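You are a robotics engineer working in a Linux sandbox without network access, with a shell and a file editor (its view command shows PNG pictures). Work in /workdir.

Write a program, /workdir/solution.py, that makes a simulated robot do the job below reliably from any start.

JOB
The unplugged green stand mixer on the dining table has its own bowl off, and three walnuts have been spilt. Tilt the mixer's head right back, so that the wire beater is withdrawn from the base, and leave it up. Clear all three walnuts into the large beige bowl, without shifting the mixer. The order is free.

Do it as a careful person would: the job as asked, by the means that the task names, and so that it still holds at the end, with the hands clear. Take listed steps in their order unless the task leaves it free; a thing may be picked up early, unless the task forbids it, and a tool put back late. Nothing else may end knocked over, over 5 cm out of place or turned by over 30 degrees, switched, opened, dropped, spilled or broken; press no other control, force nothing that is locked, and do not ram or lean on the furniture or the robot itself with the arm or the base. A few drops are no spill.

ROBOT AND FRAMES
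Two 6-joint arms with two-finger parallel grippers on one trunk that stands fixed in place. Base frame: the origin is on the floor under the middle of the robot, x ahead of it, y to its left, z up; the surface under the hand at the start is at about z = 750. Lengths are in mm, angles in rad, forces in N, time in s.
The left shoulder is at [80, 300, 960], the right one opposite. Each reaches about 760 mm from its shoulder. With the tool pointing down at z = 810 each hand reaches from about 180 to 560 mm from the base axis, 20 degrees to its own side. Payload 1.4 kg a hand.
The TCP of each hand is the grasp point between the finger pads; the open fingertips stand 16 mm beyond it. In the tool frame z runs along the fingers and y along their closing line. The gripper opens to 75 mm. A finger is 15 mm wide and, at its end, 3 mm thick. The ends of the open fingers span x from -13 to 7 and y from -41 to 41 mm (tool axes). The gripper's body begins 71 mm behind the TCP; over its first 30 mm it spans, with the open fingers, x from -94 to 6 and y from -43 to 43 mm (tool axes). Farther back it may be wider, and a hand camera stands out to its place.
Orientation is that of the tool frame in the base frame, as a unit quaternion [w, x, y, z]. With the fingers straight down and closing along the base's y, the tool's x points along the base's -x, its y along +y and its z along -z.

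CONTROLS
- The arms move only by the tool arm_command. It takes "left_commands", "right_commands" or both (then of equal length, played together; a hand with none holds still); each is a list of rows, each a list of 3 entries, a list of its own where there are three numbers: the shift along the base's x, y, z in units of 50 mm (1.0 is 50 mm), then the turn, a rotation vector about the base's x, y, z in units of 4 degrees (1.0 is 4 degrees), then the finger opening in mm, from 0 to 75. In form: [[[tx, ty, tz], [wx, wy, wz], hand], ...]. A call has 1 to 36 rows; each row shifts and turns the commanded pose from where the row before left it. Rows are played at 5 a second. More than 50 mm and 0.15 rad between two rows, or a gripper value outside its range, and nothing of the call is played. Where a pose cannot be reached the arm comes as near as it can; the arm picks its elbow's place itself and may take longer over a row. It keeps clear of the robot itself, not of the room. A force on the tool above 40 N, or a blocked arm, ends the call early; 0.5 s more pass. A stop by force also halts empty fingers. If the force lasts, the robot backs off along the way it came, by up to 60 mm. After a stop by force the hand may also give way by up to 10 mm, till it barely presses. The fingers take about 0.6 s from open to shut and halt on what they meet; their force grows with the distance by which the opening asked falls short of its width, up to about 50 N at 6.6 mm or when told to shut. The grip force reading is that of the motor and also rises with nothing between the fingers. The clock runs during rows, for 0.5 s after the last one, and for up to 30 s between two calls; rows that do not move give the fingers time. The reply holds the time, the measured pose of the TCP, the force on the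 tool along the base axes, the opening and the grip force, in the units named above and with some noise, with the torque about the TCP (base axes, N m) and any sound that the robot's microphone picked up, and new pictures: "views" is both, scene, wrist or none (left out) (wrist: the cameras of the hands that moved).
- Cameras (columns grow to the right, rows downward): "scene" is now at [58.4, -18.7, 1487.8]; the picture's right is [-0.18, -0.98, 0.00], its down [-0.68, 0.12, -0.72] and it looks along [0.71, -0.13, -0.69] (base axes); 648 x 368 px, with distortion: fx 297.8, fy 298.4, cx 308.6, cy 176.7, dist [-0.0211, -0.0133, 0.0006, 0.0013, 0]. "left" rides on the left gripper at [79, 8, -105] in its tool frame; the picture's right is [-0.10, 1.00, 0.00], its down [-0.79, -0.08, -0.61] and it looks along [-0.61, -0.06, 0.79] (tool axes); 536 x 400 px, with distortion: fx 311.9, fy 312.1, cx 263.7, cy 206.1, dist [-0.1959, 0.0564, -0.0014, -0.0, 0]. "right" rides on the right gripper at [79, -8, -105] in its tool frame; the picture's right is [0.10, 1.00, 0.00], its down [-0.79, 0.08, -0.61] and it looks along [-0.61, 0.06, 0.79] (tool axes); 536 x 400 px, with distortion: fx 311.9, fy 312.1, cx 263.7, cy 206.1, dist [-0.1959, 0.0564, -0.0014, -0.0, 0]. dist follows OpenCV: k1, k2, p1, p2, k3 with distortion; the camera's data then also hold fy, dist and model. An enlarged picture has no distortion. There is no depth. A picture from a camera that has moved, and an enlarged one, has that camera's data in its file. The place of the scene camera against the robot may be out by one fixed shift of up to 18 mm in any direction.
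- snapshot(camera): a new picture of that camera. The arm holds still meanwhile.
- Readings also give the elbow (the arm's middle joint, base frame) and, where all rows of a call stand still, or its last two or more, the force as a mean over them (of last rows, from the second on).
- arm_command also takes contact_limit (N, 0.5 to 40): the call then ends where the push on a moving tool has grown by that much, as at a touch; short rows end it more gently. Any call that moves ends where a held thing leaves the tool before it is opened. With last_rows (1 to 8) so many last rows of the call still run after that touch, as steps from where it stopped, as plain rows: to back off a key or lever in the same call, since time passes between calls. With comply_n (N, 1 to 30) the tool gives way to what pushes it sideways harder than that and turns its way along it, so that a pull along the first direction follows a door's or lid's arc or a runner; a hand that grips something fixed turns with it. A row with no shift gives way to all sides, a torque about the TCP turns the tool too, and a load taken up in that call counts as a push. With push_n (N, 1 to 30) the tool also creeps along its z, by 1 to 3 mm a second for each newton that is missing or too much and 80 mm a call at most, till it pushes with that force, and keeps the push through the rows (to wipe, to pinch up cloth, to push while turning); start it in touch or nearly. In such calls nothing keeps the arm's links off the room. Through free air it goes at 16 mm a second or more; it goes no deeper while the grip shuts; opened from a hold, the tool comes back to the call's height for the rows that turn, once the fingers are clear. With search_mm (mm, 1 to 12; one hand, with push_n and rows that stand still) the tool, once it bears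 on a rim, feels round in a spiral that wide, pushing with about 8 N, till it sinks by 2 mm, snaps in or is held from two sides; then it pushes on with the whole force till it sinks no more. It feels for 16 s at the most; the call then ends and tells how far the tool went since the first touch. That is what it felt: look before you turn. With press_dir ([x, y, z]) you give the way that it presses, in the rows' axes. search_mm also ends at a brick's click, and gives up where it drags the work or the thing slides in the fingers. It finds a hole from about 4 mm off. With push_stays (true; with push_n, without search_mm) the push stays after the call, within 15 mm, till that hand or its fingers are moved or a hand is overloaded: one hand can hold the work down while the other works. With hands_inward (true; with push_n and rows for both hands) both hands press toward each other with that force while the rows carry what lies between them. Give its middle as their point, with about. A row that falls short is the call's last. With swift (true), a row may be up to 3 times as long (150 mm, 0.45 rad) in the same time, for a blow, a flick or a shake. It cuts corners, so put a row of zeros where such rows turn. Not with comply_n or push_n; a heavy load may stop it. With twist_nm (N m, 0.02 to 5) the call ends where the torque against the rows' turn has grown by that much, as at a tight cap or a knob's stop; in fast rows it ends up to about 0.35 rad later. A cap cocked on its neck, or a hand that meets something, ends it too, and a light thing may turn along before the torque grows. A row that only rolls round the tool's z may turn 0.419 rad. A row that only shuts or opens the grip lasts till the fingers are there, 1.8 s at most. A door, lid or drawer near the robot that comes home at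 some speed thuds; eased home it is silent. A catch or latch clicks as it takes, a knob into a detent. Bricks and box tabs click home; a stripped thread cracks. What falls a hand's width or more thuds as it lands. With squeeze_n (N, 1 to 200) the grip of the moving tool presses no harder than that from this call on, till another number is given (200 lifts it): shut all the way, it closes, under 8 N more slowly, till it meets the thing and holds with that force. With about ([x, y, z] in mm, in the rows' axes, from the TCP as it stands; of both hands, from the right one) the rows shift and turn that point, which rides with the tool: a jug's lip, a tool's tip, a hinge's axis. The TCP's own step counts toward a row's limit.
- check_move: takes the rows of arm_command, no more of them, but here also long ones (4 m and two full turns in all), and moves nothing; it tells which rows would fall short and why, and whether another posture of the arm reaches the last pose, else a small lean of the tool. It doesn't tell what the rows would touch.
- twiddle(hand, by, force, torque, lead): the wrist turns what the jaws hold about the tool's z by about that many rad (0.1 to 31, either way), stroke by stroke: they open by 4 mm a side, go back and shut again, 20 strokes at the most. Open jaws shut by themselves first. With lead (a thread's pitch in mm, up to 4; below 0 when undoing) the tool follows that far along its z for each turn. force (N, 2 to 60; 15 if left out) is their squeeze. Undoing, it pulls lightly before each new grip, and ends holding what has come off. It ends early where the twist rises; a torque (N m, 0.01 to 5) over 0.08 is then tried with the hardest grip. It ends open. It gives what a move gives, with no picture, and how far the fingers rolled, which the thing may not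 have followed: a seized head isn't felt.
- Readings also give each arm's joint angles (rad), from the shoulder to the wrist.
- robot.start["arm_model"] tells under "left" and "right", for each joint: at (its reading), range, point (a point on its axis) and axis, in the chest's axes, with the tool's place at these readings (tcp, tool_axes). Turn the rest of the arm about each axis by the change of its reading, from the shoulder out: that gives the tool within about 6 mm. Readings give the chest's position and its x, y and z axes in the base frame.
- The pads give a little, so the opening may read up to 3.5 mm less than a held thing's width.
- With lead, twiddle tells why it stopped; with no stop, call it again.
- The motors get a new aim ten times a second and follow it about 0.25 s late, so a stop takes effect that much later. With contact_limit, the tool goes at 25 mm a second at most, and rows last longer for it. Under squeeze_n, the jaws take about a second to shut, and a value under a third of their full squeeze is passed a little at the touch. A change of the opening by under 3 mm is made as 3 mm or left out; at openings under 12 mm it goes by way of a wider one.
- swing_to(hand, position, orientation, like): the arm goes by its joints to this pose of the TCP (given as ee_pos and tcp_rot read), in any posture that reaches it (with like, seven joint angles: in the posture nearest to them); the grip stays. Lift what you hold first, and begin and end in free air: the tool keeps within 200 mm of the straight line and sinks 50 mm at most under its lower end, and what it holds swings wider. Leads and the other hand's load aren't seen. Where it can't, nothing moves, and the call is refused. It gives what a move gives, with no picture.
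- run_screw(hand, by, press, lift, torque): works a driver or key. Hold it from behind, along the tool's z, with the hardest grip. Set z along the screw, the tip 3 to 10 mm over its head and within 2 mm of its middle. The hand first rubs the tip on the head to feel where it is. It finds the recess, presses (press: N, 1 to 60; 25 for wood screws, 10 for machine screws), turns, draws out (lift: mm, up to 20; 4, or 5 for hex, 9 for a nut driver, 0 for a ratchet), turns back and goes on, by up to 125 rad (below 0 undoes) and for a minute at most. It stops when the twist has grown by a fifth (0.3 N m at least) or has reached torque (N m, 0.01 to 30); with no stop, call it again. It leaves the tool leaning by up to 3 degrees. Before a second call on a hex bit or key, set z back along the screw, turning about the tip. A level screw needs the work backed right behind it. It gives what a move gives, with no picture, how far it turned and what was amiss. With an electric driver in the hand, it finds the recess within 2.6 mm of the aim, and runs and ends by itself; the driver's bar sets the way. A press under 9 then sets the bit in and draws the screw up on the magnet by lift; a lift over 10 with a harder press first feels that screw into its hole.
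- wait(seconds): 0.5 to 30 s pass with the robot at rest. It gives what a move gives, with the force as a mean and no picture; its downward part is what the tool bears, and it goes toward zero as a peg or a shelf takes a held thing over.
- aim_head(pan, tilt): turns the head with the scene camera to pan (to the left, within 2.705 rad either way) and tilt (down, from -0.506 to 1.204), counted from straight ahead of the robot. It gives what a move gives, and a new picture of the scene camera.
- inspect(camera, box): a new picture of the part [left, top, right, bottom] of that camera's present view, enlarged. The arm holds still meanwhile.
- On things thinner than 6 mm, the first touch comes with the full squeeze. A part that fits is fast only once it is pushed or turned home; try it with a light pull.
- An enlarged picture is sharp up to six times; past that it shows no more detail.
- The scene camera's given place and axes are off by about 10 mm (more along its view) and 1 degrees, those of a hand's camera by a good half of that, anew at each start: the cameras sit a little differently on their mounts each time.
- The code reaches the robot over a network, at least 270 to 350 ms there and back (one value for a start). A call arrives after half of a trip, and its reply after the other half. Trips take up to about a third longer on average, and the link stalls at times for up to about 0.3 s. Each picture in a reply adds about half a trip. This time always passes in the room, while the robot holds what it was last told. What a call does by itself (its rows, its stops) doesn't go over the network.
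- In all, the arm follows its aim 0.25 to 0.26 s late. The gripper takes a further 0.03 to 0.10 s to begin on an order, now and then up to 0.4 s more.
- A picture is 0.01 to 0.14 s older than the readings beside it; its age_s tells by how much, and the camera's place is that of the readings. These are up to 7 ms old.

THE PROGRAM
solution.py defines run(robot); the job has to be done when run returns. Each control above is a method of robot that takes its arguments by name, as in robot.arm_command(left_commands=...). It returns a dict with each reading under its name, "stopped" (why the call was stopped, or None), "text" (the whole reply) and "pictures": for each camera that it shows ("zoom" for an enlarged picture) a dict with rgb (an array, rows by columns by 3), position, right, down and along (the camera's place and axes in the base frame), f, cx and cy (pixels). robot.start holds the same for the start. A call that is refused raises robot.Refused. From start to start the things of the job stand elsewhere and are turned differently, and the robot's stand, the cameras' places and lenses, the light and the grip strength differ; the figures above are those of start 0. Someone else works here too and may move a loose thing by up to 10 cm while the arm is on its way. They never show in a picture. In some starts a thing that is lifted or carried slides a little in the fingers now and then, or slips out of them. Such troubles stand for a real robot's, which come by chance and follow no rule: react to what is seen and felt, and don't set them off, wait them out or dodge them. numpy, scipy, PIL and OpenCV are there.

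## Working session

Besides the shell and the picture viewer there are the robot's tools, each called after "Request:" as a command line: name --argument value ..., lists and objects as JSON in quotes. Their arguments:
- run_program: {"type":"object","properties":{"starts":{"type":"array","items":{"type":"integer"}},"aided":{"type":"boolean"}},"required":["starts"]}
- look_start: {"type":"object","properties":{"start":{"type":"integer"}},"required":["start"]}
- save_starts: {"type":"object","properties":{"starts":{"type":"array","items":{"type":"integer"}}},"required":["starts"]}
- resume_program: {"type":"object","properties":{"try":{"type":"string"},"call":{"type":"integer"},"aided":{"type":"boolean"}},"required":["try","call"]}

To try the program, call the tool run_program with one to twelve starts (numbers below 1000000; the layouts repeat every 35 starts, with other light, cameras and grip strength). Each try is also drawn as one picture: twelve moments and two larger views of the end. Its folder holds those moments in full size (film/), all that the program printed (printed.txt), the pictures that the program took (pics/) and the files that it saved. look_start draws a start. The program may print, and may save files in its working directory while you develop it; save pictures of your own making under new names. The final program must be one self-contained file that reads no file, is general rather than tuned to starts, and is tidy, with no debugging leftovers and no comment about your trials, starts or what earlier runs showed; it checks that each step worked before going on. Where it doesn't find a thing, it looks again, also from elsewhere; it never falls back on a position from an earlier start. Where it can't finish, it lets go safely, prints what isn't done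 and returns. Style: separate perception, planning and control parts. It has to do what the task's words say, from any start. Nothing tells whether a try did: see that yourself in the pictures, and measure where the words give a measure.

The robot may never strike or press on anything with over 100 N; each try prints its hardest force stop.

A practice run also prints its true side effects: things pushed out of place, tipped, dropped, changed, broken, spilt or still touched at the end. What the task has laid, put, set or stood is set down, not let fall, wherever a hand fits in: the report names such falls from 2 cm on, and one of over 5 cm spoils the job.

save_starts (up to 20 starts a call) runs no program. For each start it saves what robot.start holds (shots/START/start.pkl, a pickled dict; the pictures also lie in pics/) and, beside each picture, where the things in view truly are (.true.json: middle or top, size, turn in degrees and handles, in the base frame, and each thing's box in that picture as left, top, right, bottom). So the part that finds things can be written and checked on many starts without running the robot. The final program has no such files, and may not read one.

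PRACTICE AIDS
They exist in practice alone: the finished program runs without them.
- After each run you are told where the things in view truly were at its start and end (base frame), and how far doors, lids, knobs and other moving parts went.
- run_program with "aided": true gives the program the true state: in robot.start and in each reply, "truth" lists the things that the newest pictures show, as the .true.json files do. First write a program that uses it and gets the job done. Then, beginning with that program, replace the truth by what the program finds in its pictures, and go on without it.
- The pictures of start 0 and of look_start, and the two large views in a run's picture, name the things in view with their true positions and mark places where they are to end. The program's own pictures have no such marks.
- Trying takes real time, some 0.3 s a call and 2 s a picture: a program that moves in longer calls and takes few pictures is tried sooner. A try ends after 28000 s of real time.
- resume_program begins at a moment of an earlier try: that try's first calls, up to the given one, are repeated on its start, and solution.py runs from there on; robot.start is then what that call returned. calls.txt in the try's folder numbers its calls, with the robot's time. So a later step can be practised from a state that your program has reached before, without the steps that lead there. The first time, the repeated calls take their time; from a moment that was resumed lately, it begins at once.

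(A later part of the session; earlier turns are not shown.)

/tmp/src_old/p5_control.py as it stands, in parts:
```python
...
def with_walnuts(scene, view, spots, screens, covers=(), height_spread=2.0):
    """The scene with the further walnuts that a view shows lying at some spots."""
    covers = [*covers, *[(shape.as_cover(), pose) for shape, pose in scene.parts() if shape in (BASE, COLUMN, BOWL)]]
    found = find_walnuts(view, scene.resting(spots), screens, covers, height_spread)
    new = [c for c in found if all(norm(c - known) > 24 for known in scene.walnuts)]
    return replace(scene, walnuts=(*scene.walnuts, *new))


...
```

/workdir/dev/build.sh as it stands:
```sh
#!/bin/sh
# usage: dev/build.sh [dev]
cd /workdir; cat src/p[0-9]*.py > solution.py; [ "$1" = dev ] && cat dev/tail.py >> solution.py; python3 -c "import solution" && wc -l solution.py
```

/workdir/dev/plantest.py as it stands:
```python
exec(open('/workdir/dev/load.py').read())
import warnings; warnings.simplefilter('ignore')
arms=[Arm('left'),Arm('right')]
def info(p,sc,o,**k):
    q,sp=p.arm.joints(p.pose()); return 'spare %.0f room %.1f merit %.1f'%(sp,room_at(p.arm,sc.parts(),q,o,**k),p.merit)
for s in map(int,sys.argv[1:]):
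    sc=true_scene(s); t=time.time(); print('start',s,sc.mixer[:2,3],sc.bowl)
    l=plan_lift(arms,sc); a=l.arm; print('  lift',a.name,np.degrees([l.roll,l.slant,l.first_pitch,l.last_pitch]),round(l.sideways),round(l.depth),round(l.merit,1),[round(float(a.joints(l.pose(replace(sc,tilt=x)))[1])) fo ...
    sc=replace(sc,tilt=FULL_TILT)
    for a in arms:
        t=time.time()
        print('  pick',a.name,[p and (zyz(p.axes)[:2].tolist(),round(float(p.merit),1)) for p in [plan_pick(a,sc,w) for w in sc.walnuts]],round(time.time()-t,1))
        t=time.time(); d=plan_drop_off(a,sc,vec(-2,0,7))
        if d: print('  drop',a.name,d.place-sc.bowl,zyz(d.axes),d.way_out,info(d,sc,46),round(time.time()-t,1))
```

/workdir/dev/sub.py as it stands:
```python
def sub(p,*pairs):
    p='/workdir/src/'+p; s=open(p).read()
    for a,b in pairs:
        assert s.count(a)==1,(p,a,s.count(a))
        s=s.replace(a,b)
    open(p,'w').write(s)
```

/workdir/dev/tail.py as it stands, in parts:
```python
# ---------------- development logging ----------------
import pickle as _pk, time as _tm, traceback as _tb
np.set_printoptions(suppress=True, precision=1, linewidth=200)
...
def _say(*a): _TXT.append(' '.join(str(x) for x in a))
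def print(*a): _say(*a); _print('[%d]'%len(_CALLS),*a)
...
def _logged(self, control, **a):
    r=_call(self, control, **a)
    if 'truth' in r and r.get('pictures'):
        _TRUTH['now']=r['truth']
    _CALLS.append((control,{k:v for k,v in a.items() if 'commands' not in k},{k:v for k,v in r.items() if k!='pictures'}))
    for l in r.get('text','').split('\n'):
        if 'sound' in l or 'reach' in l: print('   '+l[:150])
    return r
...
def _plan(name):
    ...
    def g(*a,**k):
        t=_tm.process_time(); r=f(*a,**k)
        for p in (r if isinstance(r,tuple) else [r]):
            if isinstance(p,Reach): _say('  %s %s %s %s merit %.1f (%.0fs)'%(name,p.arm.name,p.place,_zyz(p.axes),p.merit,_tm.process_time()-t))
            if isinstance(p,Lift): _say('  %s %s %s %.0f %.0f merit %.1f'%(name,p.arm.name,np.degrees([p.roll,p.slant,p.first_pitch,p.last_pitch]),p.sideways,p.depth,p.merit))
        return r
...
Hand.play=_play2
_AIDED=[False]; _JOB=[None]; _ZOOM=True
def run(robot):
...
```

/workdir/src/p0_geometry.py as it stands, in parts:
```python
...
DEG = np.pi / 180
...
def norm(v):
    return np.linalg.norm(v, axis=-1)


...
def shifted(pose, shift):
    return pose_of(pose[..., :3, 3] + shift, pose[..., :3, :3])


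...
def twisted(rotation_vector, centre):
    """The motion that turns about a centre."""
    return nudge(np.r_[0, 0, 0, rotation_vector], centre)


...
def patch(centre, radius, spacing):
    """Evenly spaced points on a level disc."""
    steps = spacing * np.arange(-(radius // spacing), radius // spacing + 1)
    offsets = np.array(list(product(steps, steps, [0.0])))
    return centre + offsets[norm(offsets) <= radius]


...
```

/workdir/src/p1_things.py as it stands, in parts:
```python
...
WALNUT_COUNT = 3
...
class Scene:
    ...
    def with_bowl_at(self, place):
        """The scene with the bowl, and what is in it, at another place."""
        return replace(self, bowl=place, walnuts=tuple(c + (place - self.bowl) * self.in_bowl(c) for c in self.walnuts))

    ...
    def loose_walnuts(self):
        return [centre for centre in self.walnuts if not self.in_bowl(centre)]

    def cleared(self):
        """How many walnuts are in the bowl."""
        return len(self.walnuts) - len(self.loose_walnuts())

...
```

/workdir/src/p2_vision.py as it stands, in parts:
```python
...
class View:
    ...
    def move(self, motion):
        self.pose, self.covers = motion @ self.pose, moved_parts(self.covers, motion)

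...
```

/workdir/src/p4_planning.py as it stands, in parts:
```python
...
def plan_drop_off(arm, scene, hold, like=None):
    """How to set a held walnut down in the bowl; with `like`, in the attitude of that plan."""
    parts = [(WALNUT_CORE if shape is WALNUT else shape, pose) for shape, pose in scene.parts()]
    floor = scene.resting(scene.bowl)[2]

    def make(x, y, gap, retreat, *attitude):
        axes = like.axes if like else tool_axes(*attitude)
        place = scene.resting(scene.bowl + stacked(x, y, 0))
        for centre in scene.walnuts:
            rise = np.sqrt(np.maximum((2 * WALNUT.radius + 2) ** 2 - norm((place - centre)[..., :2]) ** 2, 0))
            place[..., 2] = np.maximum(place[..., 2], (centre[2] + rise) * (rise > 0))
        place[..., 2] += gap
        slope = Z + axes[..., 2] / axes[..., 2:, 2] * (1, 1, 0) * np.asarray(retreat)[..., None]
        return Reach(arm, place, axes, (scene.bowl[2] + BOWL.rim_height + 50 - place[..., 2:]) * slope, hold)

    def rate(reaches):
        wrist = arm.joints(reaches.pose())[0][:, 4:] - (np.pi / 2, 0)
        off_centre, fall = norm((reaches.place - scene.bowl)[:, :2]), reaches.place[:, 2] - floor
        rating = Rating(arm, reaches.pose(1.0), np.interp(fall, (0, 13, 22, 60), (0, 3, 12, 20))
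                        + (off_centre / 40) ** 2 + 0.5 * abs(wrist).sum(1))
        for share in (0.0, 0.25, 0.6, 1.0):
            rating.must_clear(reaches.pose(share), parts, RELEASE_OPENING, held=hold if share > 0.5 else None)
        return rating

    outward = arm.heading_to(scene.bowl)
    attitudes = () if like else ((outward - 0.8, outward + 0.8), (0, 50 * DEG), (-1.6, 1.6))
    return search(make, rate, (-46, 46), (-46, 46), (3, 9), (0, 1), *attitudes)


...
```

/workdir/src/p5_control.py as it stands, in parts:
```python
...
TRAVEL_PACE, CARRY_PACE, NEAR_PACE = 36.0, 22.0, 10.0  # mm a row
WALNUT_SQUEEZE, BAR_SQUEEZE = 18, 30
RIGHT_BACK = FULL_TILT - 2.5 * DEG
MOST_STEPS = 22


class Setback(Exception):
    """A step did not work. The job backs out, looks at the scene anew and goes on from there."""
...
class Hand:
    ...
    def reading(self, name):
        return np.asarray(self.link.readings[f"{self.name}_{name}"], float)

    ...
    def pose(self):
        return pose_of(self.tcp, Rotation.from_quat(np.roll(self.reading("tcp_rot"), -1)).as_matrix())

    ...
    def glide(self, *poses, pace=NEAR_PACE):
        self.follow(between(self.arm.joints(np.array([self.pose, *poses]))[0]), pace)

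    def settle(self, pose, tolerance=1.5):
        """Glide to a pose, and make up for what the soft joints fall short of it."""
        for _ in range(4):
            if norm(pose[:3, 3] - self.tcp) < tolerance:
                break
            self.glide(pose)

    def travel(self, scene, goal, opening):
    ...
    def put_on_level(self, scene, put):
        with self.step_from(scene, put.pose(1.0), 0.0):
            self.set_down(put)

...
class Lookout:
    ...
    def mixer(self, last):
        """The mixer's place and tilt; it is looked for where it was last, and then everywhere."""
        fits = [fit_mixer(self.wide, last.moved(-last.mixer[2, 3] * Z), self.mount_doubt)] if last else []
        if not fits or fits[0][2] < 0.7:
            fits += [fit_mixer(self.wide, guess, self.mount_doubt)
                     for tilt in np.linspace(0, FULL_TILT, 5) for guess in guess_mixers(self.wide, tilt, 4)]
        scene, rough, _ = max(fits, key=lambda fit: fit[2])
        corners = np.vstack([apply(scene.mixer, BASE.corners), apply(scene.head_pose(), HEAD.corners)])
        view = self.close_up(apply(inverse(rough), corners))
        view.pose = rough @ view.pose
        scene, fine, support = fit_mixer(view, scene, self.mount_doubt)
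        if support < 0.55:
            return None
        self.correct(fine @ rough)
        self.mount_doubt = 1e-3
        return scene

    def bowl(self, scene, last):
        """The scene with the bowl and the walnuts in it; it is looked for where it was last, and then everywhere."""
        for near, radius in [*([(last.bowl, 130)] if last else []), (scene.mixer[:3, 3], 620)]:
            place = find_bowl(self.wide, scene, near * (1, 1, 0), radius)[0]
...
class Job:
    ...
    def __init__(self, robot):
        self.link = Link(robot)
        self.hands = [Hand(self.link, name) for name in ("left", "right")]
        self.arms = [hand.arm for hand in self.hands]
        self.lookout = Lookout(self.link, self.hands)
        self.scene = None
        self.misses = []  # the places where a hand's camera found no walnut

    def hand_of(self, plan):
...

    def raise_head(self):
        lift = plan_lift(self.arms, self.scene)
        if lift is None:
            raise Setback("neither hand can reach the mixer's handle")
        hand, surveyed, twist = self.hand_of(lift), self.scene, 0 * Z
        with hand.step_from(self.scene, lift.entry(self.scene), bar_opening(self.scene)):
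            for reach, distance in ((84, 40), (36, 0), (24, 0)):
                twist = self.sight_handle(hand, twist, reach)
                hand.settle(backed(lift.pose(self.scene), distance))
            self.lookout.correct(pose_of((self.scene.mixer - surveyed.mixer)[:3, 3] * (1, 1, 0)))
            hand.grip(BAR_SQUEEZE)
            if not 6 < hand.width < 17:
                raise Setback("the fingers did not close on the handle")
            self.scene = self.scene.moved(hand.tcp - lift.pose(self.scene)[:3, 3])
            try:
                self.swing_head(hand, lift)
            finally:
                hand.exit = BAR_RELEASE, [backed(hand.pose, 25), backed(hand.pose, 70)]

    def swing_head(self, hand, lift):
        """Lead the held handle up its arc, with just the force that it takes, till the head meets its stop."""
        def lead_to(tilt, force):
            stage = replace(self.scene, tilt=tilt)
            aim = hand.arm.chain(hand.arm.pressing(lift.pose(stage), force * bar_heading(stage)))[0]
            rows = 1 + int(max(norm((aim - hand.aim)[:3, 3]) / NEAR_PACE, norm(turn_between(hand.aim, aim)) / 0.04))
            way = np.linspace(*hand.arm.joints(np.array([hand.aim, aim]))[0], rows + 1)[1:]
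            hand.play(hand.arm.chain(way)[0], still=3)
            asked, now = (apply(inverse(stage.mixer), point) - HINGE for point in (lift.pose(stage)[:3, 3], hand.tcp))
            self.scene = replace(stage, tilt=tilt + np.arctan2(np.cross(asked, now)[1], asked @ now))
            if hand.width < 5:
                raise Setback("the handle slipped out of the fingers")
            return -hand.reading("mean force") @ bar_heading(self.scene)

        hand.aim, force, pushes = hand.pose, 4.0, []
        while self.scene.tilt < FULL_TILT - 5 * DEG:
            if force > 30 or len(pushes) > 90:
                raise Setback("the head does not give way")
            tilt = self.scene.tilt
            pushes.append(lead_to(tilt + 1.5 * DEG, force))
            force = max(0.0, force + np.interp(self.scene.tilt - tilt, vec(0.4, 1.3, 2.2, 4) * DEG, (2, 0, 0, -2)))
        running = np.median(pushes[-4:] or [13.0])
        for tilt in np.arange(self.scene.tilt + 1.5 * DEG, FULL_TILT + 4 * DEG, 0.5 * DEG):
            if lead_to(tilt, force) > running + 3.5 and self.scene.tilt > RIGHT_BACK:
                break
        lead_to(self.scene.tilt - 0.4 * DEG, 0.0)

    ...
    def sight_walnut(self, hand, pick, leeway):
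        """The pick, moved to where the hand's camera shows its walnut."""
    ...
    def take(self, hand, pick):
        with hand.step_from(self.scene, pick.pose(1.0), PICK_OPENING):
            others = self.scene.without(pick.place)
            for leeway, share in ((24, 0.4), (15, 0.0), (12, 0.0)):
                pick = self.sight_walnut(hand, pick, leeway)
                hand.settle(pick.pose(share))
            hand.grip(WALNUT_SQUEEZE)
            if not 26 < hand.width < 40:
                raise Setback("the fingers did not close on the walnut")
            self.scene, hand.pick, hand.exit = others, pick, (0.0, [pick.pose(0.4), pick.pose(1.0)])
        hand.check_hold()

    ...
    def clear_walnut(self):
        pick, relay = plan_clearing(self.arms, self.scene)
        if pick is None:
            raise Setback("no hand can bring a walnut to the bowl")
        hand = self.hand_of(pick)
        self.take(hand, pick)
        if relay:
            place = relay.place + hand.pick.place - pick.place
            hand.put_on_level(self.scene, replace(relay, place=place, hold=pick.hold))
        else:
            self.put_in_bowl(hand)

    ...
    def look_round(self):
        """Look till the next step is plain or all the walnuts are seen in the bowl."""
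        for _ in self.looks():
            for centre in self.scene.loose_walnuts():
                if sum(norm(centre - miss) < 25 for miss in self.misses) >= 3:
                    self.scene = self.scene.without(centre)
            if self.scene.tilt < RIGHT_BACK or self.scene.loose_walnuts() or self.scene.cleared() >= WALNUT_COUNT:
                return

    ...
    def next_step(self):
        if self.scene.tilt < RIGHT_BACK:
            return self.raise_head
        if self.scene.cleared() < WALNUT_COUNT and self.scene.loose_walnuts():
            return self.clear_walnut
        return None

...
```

```bash
cd /workdir; python3 - <<'E'
exec(open('/workdir/dev/sub.py').read())
sub('p5_control.py',
('''        """Glide to a pose, and make up for what the soft joints fall short of it."""
        for _ in range(4):
            if norm(pose[:3, 3] - self.tcp) < tolerance:
                break
            self.glide(pose)
''','''        """Glide to a pose, and make up for what the soft joints fall short of it, unless the hand meets something."""
        for _ in range(4):
            if norm(pose[:3, 3] - self.tcp) < tolerance:
                break
            self.glide(pose)
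            if norm(self.reading("contact_force")) > TOUCH:
                break
'''),
('''WALNUT_SQUEEZE, BAR_SQUEEZE = 18, 30
''','''WALNUT_SQUEEZE, BAR_SQUEEZE = 18, 30
TOUCH = 11.0  # more force than the joints' friction shows
'''),
('''MOST_STEPS = 22
''','''MOST_STEPS, MOST_LIFTS = 24, 6
'''),
('''            for leeway, share in ((24, 0.4), (15, 0.0), (12, 0.0)):
                pick = self.sight_walnut(hand, pick, leeway)
                hand.settle(pick.pose(share))
''','''            for leeway, share, above in ((24, 0.4, 0), (15, 0.0, 6), (12, 0.0, 0)):
                pick = self.sight_walnut(hand, pick, leeway)
                hand.settle(shifted(pick.pose(share), above * Z), 1.5 + 5 * share)
'''),
('''        if support < 0.55:
            raise Setback("the hand's camera does not find the bowl")
        view.move(twisted(-twist, view.pivot))
        moved = before.with_bowl_at(place)
        scene = with_walnuts(replace(moved, walnuts=tuple(moved.loose_walnuts())), view, patch(place, 70, 3))
        hidden = [c for c in moved.walnuts if all(norm(c - seen) > 27 for seen in scene.walnuts)]
        self.scene = replace(scene, walnuts=(*scene.walnuts, *hidden))
        return norm(place - before.bowl)
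''','''        if support < 0.7:
            raise Setback("the hand's camera does not find the bowl")
        view.move(twisted(-twist, view.pivot))
        self.scene = with_walnuts(before.with_bowl_at(place), view, patch(place, 70, 3))
        return norm(place - before.bowl)
'''),
('''        self.misses = []  # the places where a hand's camera found no walnut
''','''        self.lifts = 0
        self.misses = []  # the places where a hand's camera found no walnut
'''),
('''    def raise_head(self):
        lift = plan_lift''','''    def raise_head(self):
        self.lifts += 1
        lift = plan_lift'''),
('''            if self.scene.tilt < RIGHT_BACK or self.scene.loose_walnuts() or self.scene.cleared() >= WALNUT_COUNT:
''','''            if self.next_step() or self.scene.cleared() >= WALNUT_COUNT:
'''),
('''        if self.scene.tilt < RIGHT_BACK:
            return self.raise_head
''','''        if self.scene.tilt < RIGHT_BACK and self.lifts < MOST_LIFTS:
            return self.raise_head
'''),
("            hand.put_on_level(self.scene, replace(relay, place=place, hold=pick.hold))","            hand.put_on_level(self.scene, replace(relay, place=place))"),
)
s=open('/workdir/dev/tail.py').read().replace("p.roll,p.slant,","p.roll,p.first_slant,p.last_slant,").replace("_ZOOM=True","_ZOOM=False"); open('/workdir/dev/tail.py','w').write(s)
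s=open('/workdir/dev/plantest.py').read().replace("l.roll,l.slant,","l.roll,l.first_slant,l.last_slant,"); open('/workdir/dev/plantest.py','w').write(s)
E
dev/build.sh dev
```

```text
1674 solution.py
```

Request:
run_program --starts '[29,11,12,4,8,3]' --aided true

```text
start 29: the program ran to its end; ended at 310 s after 128 calls; force stops 0; side effects: none; picture: runs/014_start29/film.png
truly, at the start (base frame, mm): stand mixer head middle [623.0, -128.0, 1036.0], turned to -0.0 degrees (shut 0.0, open 50.0); walnut middle [474.0, -78.0, 800.0], turned -45.0 degrees; batter bowl middle [697.0, 178.0, 796.0], turned 29.0 degrees; walnut middle [573.0, 21.0, 800.0], turned -45.0 degrees; walnut middle [537.0, -42.0, 806.0], turned -45.0 degrees; stand mixer speed dial middle [624.0, -232.0, 1038.0], turned to 0.0 degrees (shut 0.0, open 120.0); stand mixer beater middle [566.0, -71.0, 881.0], turned to 0.0 degrees (shut 0.0, open 180.0); stand mixer middle [615.0, -120.0, 862.0], turned -135.0 degrees; stand mixer cord middle [799.0, -273.0, 761.0]
truly, at the end (base frame, mm): stand mixer head middle [683.0, -188.0, 1112.0], turned to 49.9 degrees (shut 0.0, open 50.0); walnut middle [683.0, 188.0, 771.0], turned -29.0 degrees; batter bowl middle [697.0, 178.0, 796.0], turned 29.0 degrees; walnut middle [722.0, 147.0, 772.0], turned -124.0 degrees; walnut middle [681.0, 142.0, 771.0], turned -4.0 degrees; stand mixer speed dial middle [667.0, -275.0, 1056.0], turned to 0.0 degrees (shut 0.0, open 120.0); stand mixer middle [615.0, -120.0, 862.0], turned -135.0 degrees
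truly, parts that move: stand mixer head turns from 0 (shut) to 50 (open) degrees: -0 at the start, -0 to 50 on the way, 49.9 at the end; stand mixer speed dial turns from 0 (shut) to 120 (open) degrees: 0 at the start, 0 to 0 on the way, 0 at the end; stand mixer beater turns from 0 (shut) to 180 (open) degrees: 0 at the start, 0 to 0 on the way, 0 at the end
[128] Done: the head is right back and the walnuts are in the bowl.
[128] time 307.6 cpu 71

start 11: the program ran to its end; ended at 341 s after 135 calls; force stops 0; side effects: none; picture: runs/014_start11/film.png
truly, at the start (base frame, mm): stand mixer head middle [729.0, 22.0, 1036.0], turned to -0.0 degrees (shut 0.0, open 50.0); walnut middle [679.0, -127.0, 800.0], turned 45.0 degrees; batter bowl middle [387.0, 64.0, 796.0], turned -142.0 degrees; walnut middle [580.0, -28.0, 800.0], turned 45.0 degrees; walnut middle [643.0, -64.0, 806.0], turned 45.0 degrees; stand mixer beater middle [672.0, -35.0, 881.0], turned to 0.0 degrees (shut 0.0, open 180.0); stand mixer plug middle [792.0, 255.0, 771.0], turned 45.0 degrees; stand mixer middle [721.0, 14.0, 862.0], turned -45.0 degrees
truly, at the end (base frame, mm): stand mixer head middle [789.0, 82.0, 1111.0], turned to 49.7 degrees (shut 0.0, open 50.0); walnut middle [367.0, 34.0, 771.0], turned 61.0 degrees; batter bowl middle [387.0, 64.0, 796.0], turned -142.0 degrees; walnut middle [378.0, 66.0, 773.0], turned 100.0 degrees; walnut middle [408.0, 44.0, 773.0], turned 171.0 degrees; iron teapot lid middle [128.0, 694.0, 962.0], turned -45.0 degrees; iron teapot middle [117.0, 705.0, 953.0], turned 135.0 degrees; black box lid middle [114.0, 764.0, 870.0], turned -45.0 degrees; black wooden box middle [114.0, 764.0, 806.0],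 turned -45.0 degrees
truly, parts that move: stand mixer head turns from 0 (shut) to 50 (open) degrees: -0 at the start, -0 to 50 on the way, 49.7 at the end; stand mixer beater turns from 0 (shut) to 180 (open) degrees: 0 at the start, 0 to 0.1 on the way, 0.1 at the end; stand mixer speed dial turns from 0 (shut) to 120 (open) degrees: 0 at the start, 0 to 0 on the way, 0 at the end
[55]    right hand out of reach, approached as far as the arm can: row 1 (row 1: the arm is stretched; short by 0.0 mm and 0.07 rad)
[135] Done: the head is right back and the walnuts are in the bowl.
[135] time 338.4 cpu 81

start 12: the program ran to its end; ended at 339 s after 133 calls; force stops 0; side effects: none; picture: runs/014_start12/film.png
truly, at the start (base frame, mm): stand mixer head middle [693.0, -13.0, 1036.0], turned to -0.0 degrees (shut 0.0, open 50.0); walnut middle [643.0, -163.0, 800.0], turned 45.0 degrees; batter bowl middle [407.0, 134.0, 796.0], turned 5.0 degrees; walnut middle [544.0, -64.0, 800.0], turned 45.0 degrees; walnut middle [608.0, -99.0, 806.0], turned 45.0 degrees; stand mixer beater middle [636.0, -71.0, 881.0], turned to 0.0 degrees (shut 0.0, open 180.0); stand mixer plug middle [757.0, 219.0, 771.0], turned 45.0 degrees; stand mixer middle [686.0, -21.0, 862.0], turned -45.0 degrees
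truly, at the end (base frame, mm): stand mixer head middle [754.0, 47.0, 1112.0], turned to 50.0 degrees (shut 0.0, open 50.0); walnut middle [392.0, 110.0, 771.0], turned 75.0 degrees; batter bowl middle [407.0, 134.0, 796.0], turned 5.0 degrees; walnut middle [382.0, 161.0, 771.0], turned 39.0 degrees; walnut middle [426.0, 133.0, 772.0], turned -38.0 degrees; iron teapot middle [81.0, 670.0, 953.0], turned 135.0 degrees; black box lid middle [78.0, 729.0, 870.0], turned -45.0 degrees; black wooden box middle [78.0, 729.0, 806.0], turned -45.0 degrees
truly, parts that move: stand mixer head turns from 0 (shut) to 50 (open) degrees: -0 at the start, -0 to 50 on the way, 50 at the end; stand mixer beater turns from 0 (shut) to 180 (open) degrees: 0 at the start, 0 to 0 on the way, 0 at the end; stand mixer speed dial turns from 0 (shut) to 120 (open) degrees: 0 at the start, 0 to 0 on the way, 0 at the end
[133] Done: the head is right back and the walnuts are in the bowl.
[133] time 336.7 cpu 88

start 4: the program ran to its end; ended at 430 s after 181 calls; force stops 0; side effects: none; picture: runs/014_start4/film.png
truly, at the start (base frame, mm): stand mixer head middle [731.0, -150.0, 1036.0], turned to -0.0 degrees (shut 0.0, open 50.0); walnut middle [590.0, -220.0, 800.0], turned 0.0 degrees; batter bowl middle [576.0, 177.0, 796.0], turned -19.0 degrees; walnut middle [590.0, -80.0, 800.0], turned 0.0 degrees; walnut middle [610.0, -150.0, 806.0], turned 0.0 degrees; stand mixer beater middle [650.0, -150.0, 881.0], turned to 0.0 degrees (shut 0.0, open 180.0); stand mixer middle [720.0, -150.0, 862.0], turned -90.0 degrees
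truly, at the end (base frame, mm): stand mixer head middle [816.0, -150.0, 1112.0], turned to 49.9 degrees (shut 0.0, open 50.0); walnut middle [543.0, 189.0, 771.0], turned 14.0 degrees; batter bowl middle [576.0, 177.0, 796.0], turned -19.0 degrees; walnut middle [595.0, 212.0, 772.0], turned -19.0 degrees; walnut middle [567.0, 149.0, 771.0], turned 69.0 degrees
truly, parts that move: stand mixer head turns from 0 (shut) to 50 (open) degrees: -0 at the start, -0 to 50 on the way, 49.9 at the end; stand mixer beater turns from 0 (shut) to 180 (open) degrees: 0 at the start, 0 to 0.1 on the way, 0.1 at the end; stand mixer speed dial turns from 0 (shut) to 120 (open) degrees: 0 at the start, 0 to 0 on the way, 0 at the end
[181] Done: the head is right back and the walnuts are in the bowl.
[181] time 427.8 cpu 95

start 8: the program ran to its end; ended at 343 s after 137 calls; force stops 0; side effects: none; picture: runs/014_start8/film.png
truly, at the start (base frame, mm): stand mixer head middle [681.0, 0.0, 1036.0], turned to -0.0 degrees (shut 0.0, open 50.0); walnut middle [540.0, -70.0, 800.0], turned 0.0 degrees; batter bowl middle [493.0, 273.0, 796.0], turned -100.0 degrees; walnut middle [540.0, 70.0, 800.0], turned 0.0 degrees; walnut middle [560.0, 0.0, 806.0], turned 0.0 degrees; stand mixer beater middle [600.0, 0.0, 881.0], turned to 0.0 degrees (shut 0.0, open 180.0); stand mixer middle [670.0, 0.0, 862.0], turned -90.0 degrees
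truly, at the end (base frame, mm): stand mixer head middle [766.0, 0.0, 1112.0], turned to 49.9 degrees (shut 0.0, open 50.0); walnut middle [471.0, 279.0, 771.0], turned 23.0 degrees; batter bowl middle [495.0, 274.0, 796.0], turned -103.0 degrees; walnut middle [504.0, 284.0, 773.0], turned 4.0 degrees; walnut middle [496.0, 246.0, 771.0], turned 112.0 degrees
truly, parts that move: stand mixer head turns from 0 (shut) to 50 (open) degrees: -0 at the start, -0 to 50 on the way, 49.9 at the end; stand mixer beater turns from 0 (shut) to 180 (open) degrees: 0 at the start, 0 to 0 on the way, 0 at the end; stand mixer speed dial turns from 0 (shut) to 120 (open) degrees: 0 at the start, 0 to 0 on the way, 0 at the end
solution.py:1056: UserWarning: Gimbal lock detected. Setting third angle to zero since it is not possible to uniquely determine all angles.
  drop_offs = {arm: plan_drop_off(arm, scene, WALNUT_HOLD) for arm in arms}
solution.py:1485: UserWarning: Gimbal lock detected. Setting third angle to zero since it is not possible to uniquely determine all angles.
  drop_off = plan_drop_off(hand.arm, self.scene, hand.held)
solution.py:1490: UserWarning: Gimbal lock detected. Setting third angle to zero since it is not possible to uniquely determine all angles.
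  drop_off = plan_drop_off(hand.arm, self.scene, drop_off.hold, like=drop_off)
[137] Done: the head is right back and the walnuts are in the bowl.
[137] time 340.5 cpu 90

start 3: the program ran to its end; ended at 324 s after 133 calls; force stops 0; side effects: none; picture: runs/014_start3/film.png
truly, at the start (base frame, mm): stand mixer head middle [681.0, -100.0, 1036.0], turned to -0.0 degrees (shut 0.0, open 50.0); walnut middle [540.0, -170.0, 800.0], turned 0.0 degrees; batter bowl middle [566.0, 226.0, 796.0], turned 162.0 degrees; walnut middle [540.0, -30.0, 800.0], turned 0.0 degrees; walnut middle [560.0, -100.0, 806.0], turned 0.0 degrees; stand mixer beater middle [600.0, -100.0, 881.0], turned to 0.0 degrees (shut 0.0, open 180.0); stand mixer middle [670.0, -100.0, 862.0], turned -90.0 degrees; stand mixer speed dial middle [755.0, -173.0, 1038.0], turned to 0.0 degrees (shut 0.0, open 120.0)
truly, at the end (base frame, mm): stand mixer head middle [766.0, -100.0, 1112.0], turned to 49.9 degrees (shut 0.0, open 50.0); walnut middle [537.0, 229.0, 771.0], turned 26.0 degrees; batter bowl middle [566.0, 226.0, 796.0], turned 162.0 degrees; walnut middle [576.0, 230.0, 771.0], turned -1.0 degrees; walnut middle [566.0, 186.0, 773.0], turned 107.0 degrees; stand mixer beater middle [596.0, -100.0, 1074.0], turned to 0.1 degrees (shut 0.0, open 180.0)
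truly, parts that move: stand mixer head turns from 0 (shut) to 50 (open) degrees: -0 at the start, -0 to 50 on the way, 49.9 at the end; stand mixer beater turns from 0 (shut) to 180 (open) degrees: 0 at the start, 0 to 0.1 on the way, 0.1 at the end; stand mixer speed dial turns from 0 (shut) to 120 (open) degrees: 0 at the start, 0 to 0 on the way, 0 at the end
[55]    right hand out of reach, approached as far as the arm can: row 1 (row 1: the arm can't take that pose from this posture; short by 0.0 mm and 0.157 rad
[133] Done: the head is right back and the walnuts are in the bowl.
[133] time 321.2 cpu 84
```

```bash
cd /workdir; cat > dev/moves.py <<'E'
import pickle,sys,numpy as np
# when did things move, and the biggest forces outside the lift
np.set_printoptions(suppress=True,precision=1,linewidth=200)
import re
for run in sys.argv[1:]:
    L,C=pickle.load(open(run+'/log.pkl','rb')); txt=open(run+'/log.txt').read(); last={}
    sw={int(c) for c in re.findall(r'\[(\d+)\] from ',txt)}
    for i,(c,a,r) in enumerate(C):
        for t in r.get('truth') or []:
            if t['name'] in('batter bowl','stand mixer'):
                k=(tuple(t['centre']),t.get('yaw',t.get('turn')))
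                if t['name'] in last and last[t['name']][0]!=k: print(run,t['name'],'calls',last[t['name']][1],'-',i+1,last[t['name']][0],'->',k)
                last[t['name']]=(k,i+1)
    F=[(round(float(max(np.linalg.norm(r[h+'_contact_force']) for h in('left','right'))),1),i+1) for i,(c,a,r) in enumerate(C) if c=='arm_command' and not {i+1,i}&sw]
    P=[float(p) for p in re.findall(r'push (\S+)',txt)]; R=[abs(float(p)) for p in re.findall(r' rad (\S+) w',txt)]
    print(run,'forces',sorted(F)[-4:],'lift first',max(P[:10]),'max',max(P),'end',P[-3:],'radial',max(R))
E
python3 dev/moves.py runs/014_*; grep -v "from .* push" runs/014_start8/log.txt | cut -c1-170 | grep -v "fit_mixer" | sed -n 12,80p
```

```text
runs/014_start11 forces [(7.3, 71), (7.4, 88), (7.5, 66), (8.3, 90)] lift first 13.8 max 18.7 end [12.8, 18.7, -13.4] radial 3.1
runs/014_start12 forces [(6.6, 92), (7.1, 93), (8.0, 97), (11.0, 87)] lift first 14.7 max 22.2 end [10.3, 22.2, 1.4] radial 3.7
runs/014_start29 forces [(8.6, 100), (8.8, 75), (8.9, 2), (9.2, 58)] lift first 13.5 max 22.6 end [14.7, 22.6, -3.4] radial 3.9
runs/014_start3 forces [(7.8, 112), (8.1, 108), (8.7, 66), (9.3, 115)] lift first 15.2 max 19.0 end [15.0, 19.0, -5.3] radial 4.3
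runs/014_start4 forces [(8.9, 118), (9.9, 123), (11.4, 60), (11.5, 74)] lift first 14.8 max 21.8 end [12.1, 21.8, -2.5] radial 3.2
runs/014_start8 batter bowl calls 105 - 106 ((493.0, 273.0, 796.0), -100.0) -> ((495.0, 274.0, 796.0), -103.0)
runs/014_start8 forces [(7.7, 91), (8.2, 92), (8.5, 127), (11.0, 89)] lift first 14.3 max 20.6 end [12.3, 20.6, -5.0] radial 4.5
  [58] find_bowl [481.8 279.5  -0.6] tw [-0.  0.] sup 0.99 err [-11.   6.  -1.]
  [59] find_bowl [481.6 278.   -0.9] tw [-0.  0.] sup 0.91 err [-11.   5.  -1.]
  [59] find_walnuts  (3)
  [60] find_walnuts [551.   4. 805.] e[-9.  4. -1.] [530.  73. 800.] e[-10.   3.  -0.] [531. -67. 800.] e[-9.  3. -0.] (3)
  plan_drop_off left [468.1 277.7 779.5] [-2.  8. -1.] merit -2.1 (5s)
  plan_clearing left [530.3  73.1 799.7] [-26.  37.   0.] merit -1.0 (10s)
  [62] find_walnuts* [539.  57. 812.] e[ -1. -13.  12.] (3)
  [65] find_walnuts* [536.  59. 810.] e[ -4. -11.  10.] (3)
  [70] find_walnuts* [538.  61. 809.] e[-2. -9.  9.] (3)
   [74] left open 0 width 32.4 force 14.9 tcp [533.6  63.7 813.3]
  plan_drop_off left [468.1 277.7 779.5] [-2.  8. -1.] merit -2.1 (4s)
  [77] find_bowl* [496.  272.5   2.5] tw [-2.4 -2.1] sup 0.96 err [ 3. -0.  2.]
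  [77] find_walnuts*  (3)
  plan_drop_off left [482.4 274.6 782.9] [-2.  8. -1.] merit -2.1 (2s)
   [80] left open 44 width 44.4 force 0.2 tcp [479.8 275.3 788.1]
  [84] find_bowl [482.3 279.7  -0.7] tw [-0.  0.] sup 0.99 err [-11.   7.  -1.]
  [85] find_bowl [483.  278.1  -2. ] tw [-0.  0.] sup 0.99 err [-10.   5.  -2.]
  [85] find_walnuts [461. 280. 770.] e[-11.   4.  -1.] (3)
  [86] find_walnuts [551.   4. 805.] e[-9.  4. -1.] [531. -67. 800.] e[-9.  3. -0.] (3)
  plan_drop_off left [496.2 277.7 778.2] [-5. 10.  5.] merit -2.9 (5s)
  plan_clearing left [531.4 -67.  799.6] [-25.  38.   0.] merit -1.5 (9s)
  [88] find_walnuts* [538. -85. 813.] e[ -2. -15.  13.] (3)
  [90] find_walnuts* [535. -84. 810.] e[ -5. -14.  10.] (3)
  [95] find_walnuts* [538. -81. 810.] e[ -2. -11.  10.] (3)
   [100] left open 0 width 32.4 force 16.6 tcp [537.1 -80.5 819.3]
  plan_drop_off left [496.2 277.7 778.2] [-5. 10.  5.] merit -2.9 (4s)
  [103] find_bowl* [495.  273.5   3.1] tw [-3.4 -2.2] sup 0.98 err [2. 1. 3.]
  [103] find_walnuts* [478. 275. 766.] e[ 6. -1. -5.] (3)
  plan_drop_off left [508.9 271.9 782. ] [-5. 10.  5.] merit -2.9 (2s)
   [106] left open 44 width 44.4 force 0.1 tcp [507.7 272.8 786.5]
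  [110] find_bowl [484.4 280.8  -0.7] tw [-0.  0.] sup 0.99 err [-11.   7.  -1.]
  [111] find_bowl [485.1 279.2  -2. ] tw [-0.  0.] sup 0.96 err [-10.   5.  -2.]
  [111] find_walnuts [461. 282. 770.] e[-10.   4.  -1.] [494. 279. 770.] e[-11.   4.  -3.] (3)
  [112] find_walnuts [551.   4. 805.] e[-9.  4. -1.] (3)
  plan_drop_off left [486.9 245.2 782.8] [92.  0.  0.] merit -4.5 (4s)
  plan_clearing left [551.    3.5 804.9] [-31.  54.   0.] merit -2.5 (7s)
  [114] find_walnuts* [558. -16. 823.] e[ -2. -16.  17.] (3)
  [117] find_walnuts* [557. -13. 819.] e[ -3. -13.  13.] (3)
  [120] find_walnuts* [555.  -7. 819.] e[-5. -7. 13.] (3)
   [125] left open 0 width 32.8 force 15.5 tcp [545.6  -7.2 819.5]
  plan_drop_off left [486.9 245.2 782.8] [92.  0.  0.] merit -4.5 (4s)
  [128] find_bowl* [497.8 277.2   4.1] tw [-2.5 -2.4] sup 0.95 err [3. 3. 4.]
  [128] find_walnuts* [508. 275. 780.] e[ 3. -0.  7.] [475. 278. 776.] e[ 4. -0.  5.] (3)
  plan_drop_off left [498.8 243.4 788.5] [92.  0.  0.] merit -4.4 (2s)
   [131] left open 44 width 43.6 force 0.1 tcp [497.9 243.4 794. ]
  [135] find_bowl [484.5 280.9  -0.7] tw [-0.  0.] sup 0.99 err [-11.   7.  -1.]
  [136] find_bowl [484.6 279.2  -1.5] tw [-0.  0.] sup 0.94 err [-10.   5.  -1.]
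  [136] find_walnuts [457. 282. 771.] e[-14.   3.  -0.] [493. 288. 771.] e[-11.   4.  -2.] [485. 250. 770.] e[-11.   4.  -1.] (3)
  [137] find_walnuts  (3)
Done: the head is right back and the walnuts are in the bowl.
time 340.5 cpu 90
```

```bash
cd /workdir; python3 - <<'E'
import pickle,numpy as np
np.set_printoptions(suppress=True,precision=2,linewidth=200)
def show(run,h,calls):
    L,C=pickle.load(open('/workdir/runs/'+run+'/log.pkl','rb')); print(run)
    for i in calls:
        c,a,r=C[i-1]
        if c=='arm_command': print(i,r[h+'_ee_pos'],r[h+'_joint angles'],'F',r[h+'_contact_force'],r[h+'_torque'],r[h+'_grip_width'],[t['now'] for t in r.get('truth') or [] if t['name']=='stand mixer head'])
show('014_start3','right',range(51,57)); show('014_start11','right',range(50,57)); show('014_start8','left',range(102,108))
E
grep "from .* push" runs/014_start11/log.txt | tail -9; grep plan_lift runs/014_start3/log.txt runs/014_start11/log.txt
```

```text
014_start3
51 [635.5, -108.3, 1262.7] [0.499, 0.496, 0.0, 1.278, -0.48, 1.988, -1.674] F [-7.2, -1.3, -6.1] [0.85, 0.02, 0.01] 12.1 [49.7]
52 [637.1, -108.1, 1263.0] [0.499, 0.503, 0.0, 1.264, -0.469, 1.988, -1.674] F [-12.6, -3.7, -6.8] [0.72, -0.1, 0.49] 12.1 [50.0]
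53 [637.9, -108.2, 1263.0] [0.497, 0.504, 0.0, 1.255, -0.452, 1.99, -1.672] F [-15.7, -4.1, -7.9] [0.65, -0.02, 0.54] 12.1 [50.0]
54 [636.8, -106.6, 1262.5] [0.503, 0.504, 0.0, 1.255, -0.454, 1.997, -1.67] F [3.4, 2.0, 2.3] [0.71, 0.14, 0.03] 12.1 [50.0]
55 [636.6, -106.3, 1262.3] [0.504, 0.504, 0.0, 1.255, -0.466, 1.998, -1.607] F [1.0, 0.3, 1.1] [0.04, 0.02, 0.03] 26.0 [50.0]
56 [574.1, -109.8, 1234.0] [0.567, 0.281, 0.0, 1.67, -0.634, 2.054, -1.695] F [4.7, 1.6, 0.7] [-0.01, 0.04, 0.07] 26.0 [49.9]
014_start11
50 [696.8, -0.0, 1257.8] [0.412, 0.899, 0.0, 0.724, -0.438, 1.201, -1.433] F [-7.4, -7.3, -4.3] [-0.34, -0.28, 0.06] 10.8 [48.7]
51 [698.5, 2.0, 1259.4] [0.415, 0.923, 0.0, 0.679, -0.422, 1.208, -1.433] F [-6.7, -6.3, -4.0] [-0.34, -0.28, 0.1] 10.8 [49.3]
52 [699.8, 3.3, 1260.3] [0.419, 0.941, 0.0, 0.642, -0.405, 1.216, -1.433] F [-6.7, -8.0, -3.3] [-0.36, -0.3, 0.14] 10.8 [49.7]
53 [701.6, 4.7, 1261.2] [0.421, 0.962, 0.0, 0.595, -0.374, 1.223, -1.433] F [-12.0, -10.1, -6.2] [-0.28, -0.29, 0.02] 10.8 [50.0]
54 [701.9, 1.6, 1260.1] [0.419, 0.953, 0.0, 0.634, -0.421, 1.227, -1.431] F [9.4, 3.9, 3.0] [-0.18, -0.23, -0.13] 10.8 [49.8]
55 [702.4, 0.1, 1260.2] [0.417, 0.953, 0.0, 0.635, -0.422, 1.23, -1.436] F [-0.7, 0.1, 0.2] [0.02, -0.01, 0.03] 25.8 [49.8]
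56 [658.7, -32.0, 1214.1] [0.393, 0.644, 0.0, 1.344, -0.806, 1.208, -1.429] F [6.0, 2.3, 0.5] [-0.02, 0.05, -0.05] 25.8 [49.7]
014_start8
102 [487.5, 276.6, 908.2] [0.068, 0.616, 0.0, 1.286, 1.04, 1.58, -0.094] F [-5.4, 1.2, -1.1] [0.04, -0.05, 0.01] 32.4 [49.9]
104 [511.1, 273.1, 798.4] [0.068, 0.846, 0.0, 1.339, 0.78, 1.569, -0.099] F [-0.2, 0.4, 1.3] [-0.01, 0.03, 0.05] 32.4 [49.9]
105 [507.0, 273.2, 787.3] [0.07, 0.852, 0.0, 1.377, 0.738, 1.569, -0.098] F [1.8, 0.1, 2.8] [-0.17, -0.27, 0.0] 32.4 [49.9]
106 [507.7, 272.8, 786.5] [0.066, 0.85, 0.0, 1.382, 0.728, 1.559, -0.098] F [1.6, -0.6, 2.0] [-0.19, -0.31, 0.03] 44.4 [49.9]
107 [497.6, 273.1, 885.8] [0.068, 0.737, 0.0, 1.176, 1.089, 1.564, -0.099] F [0.7, 0.7, -2.1] [-0.02, -0.02, 0.0] 44.4 [49.9]
   [46] from 47.4 push 16.1 rad 2.0 w 10.8
   [47] from 48.0 push 9.9 rad 0.9 w 10.8
   [48] from 48.4 push 12.1 rad 1.1 w 10.8
   [49] from 48.9 push 8.0 rad 0.4 w 10.8
   [50] from 49.3 push 14.3 rad 1.7 w 10.8
   [51] from 49.7 push 14.1 rad 1.8 w 10.8
   [52] from 50.2 push 12.8 rad 1.5 w 10.8
   [53] from 50.6 push 18.7 rad 2.0 w 10.8
   [54] from 51.1 push -13.4 rad -2.1 w 10.8
runs/014_start3/log.txt:  plan_lift right [-90.   -0.3   4.2  -0.3 -13.1] 1 5 merit -0.4
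runs/014_start11/log.txt:  plan_lift right [-90.   32.    0.6  -0.2 -19.6] 4 8 merit -10.4
```

```bash
cd /workdir; python3 - <<'E'
exec(open('/workdir/dev/sub.py').read())
sub('p5_control.py',("FULL_TILT + 4 * DEG, 0.5 * DEG)","FULL_TILT + 4 * DEG, 0.3 * DEG)"),("lead_to(self.scene.tilt - 0.4 * DEG, 0.0)","lead_to(self.scene.tilt, 0.0)"))
sub('p4_planning.py',("(3, 9), (0, 1)","(4, 9), (0, 1)"))
s=open('/workdir/dev/tail.py').read()
s=s.replace("import pickle as _pk,","import warnings; warnings.filterwarnings('ignore',message='Gimbal')\nimport pickle as _pk,").replace("if 'sound' in l or 'reach' in l: print('   '+l[:150])","if 'sound' in l: print('   '+l[:150])\n        if 'reach' in l: _say('   '+l[:150])")
open('/workdir/dev/tail.py','w').write(s)
E
dev/build.sh dev
```

```text
1676 solution.py
```

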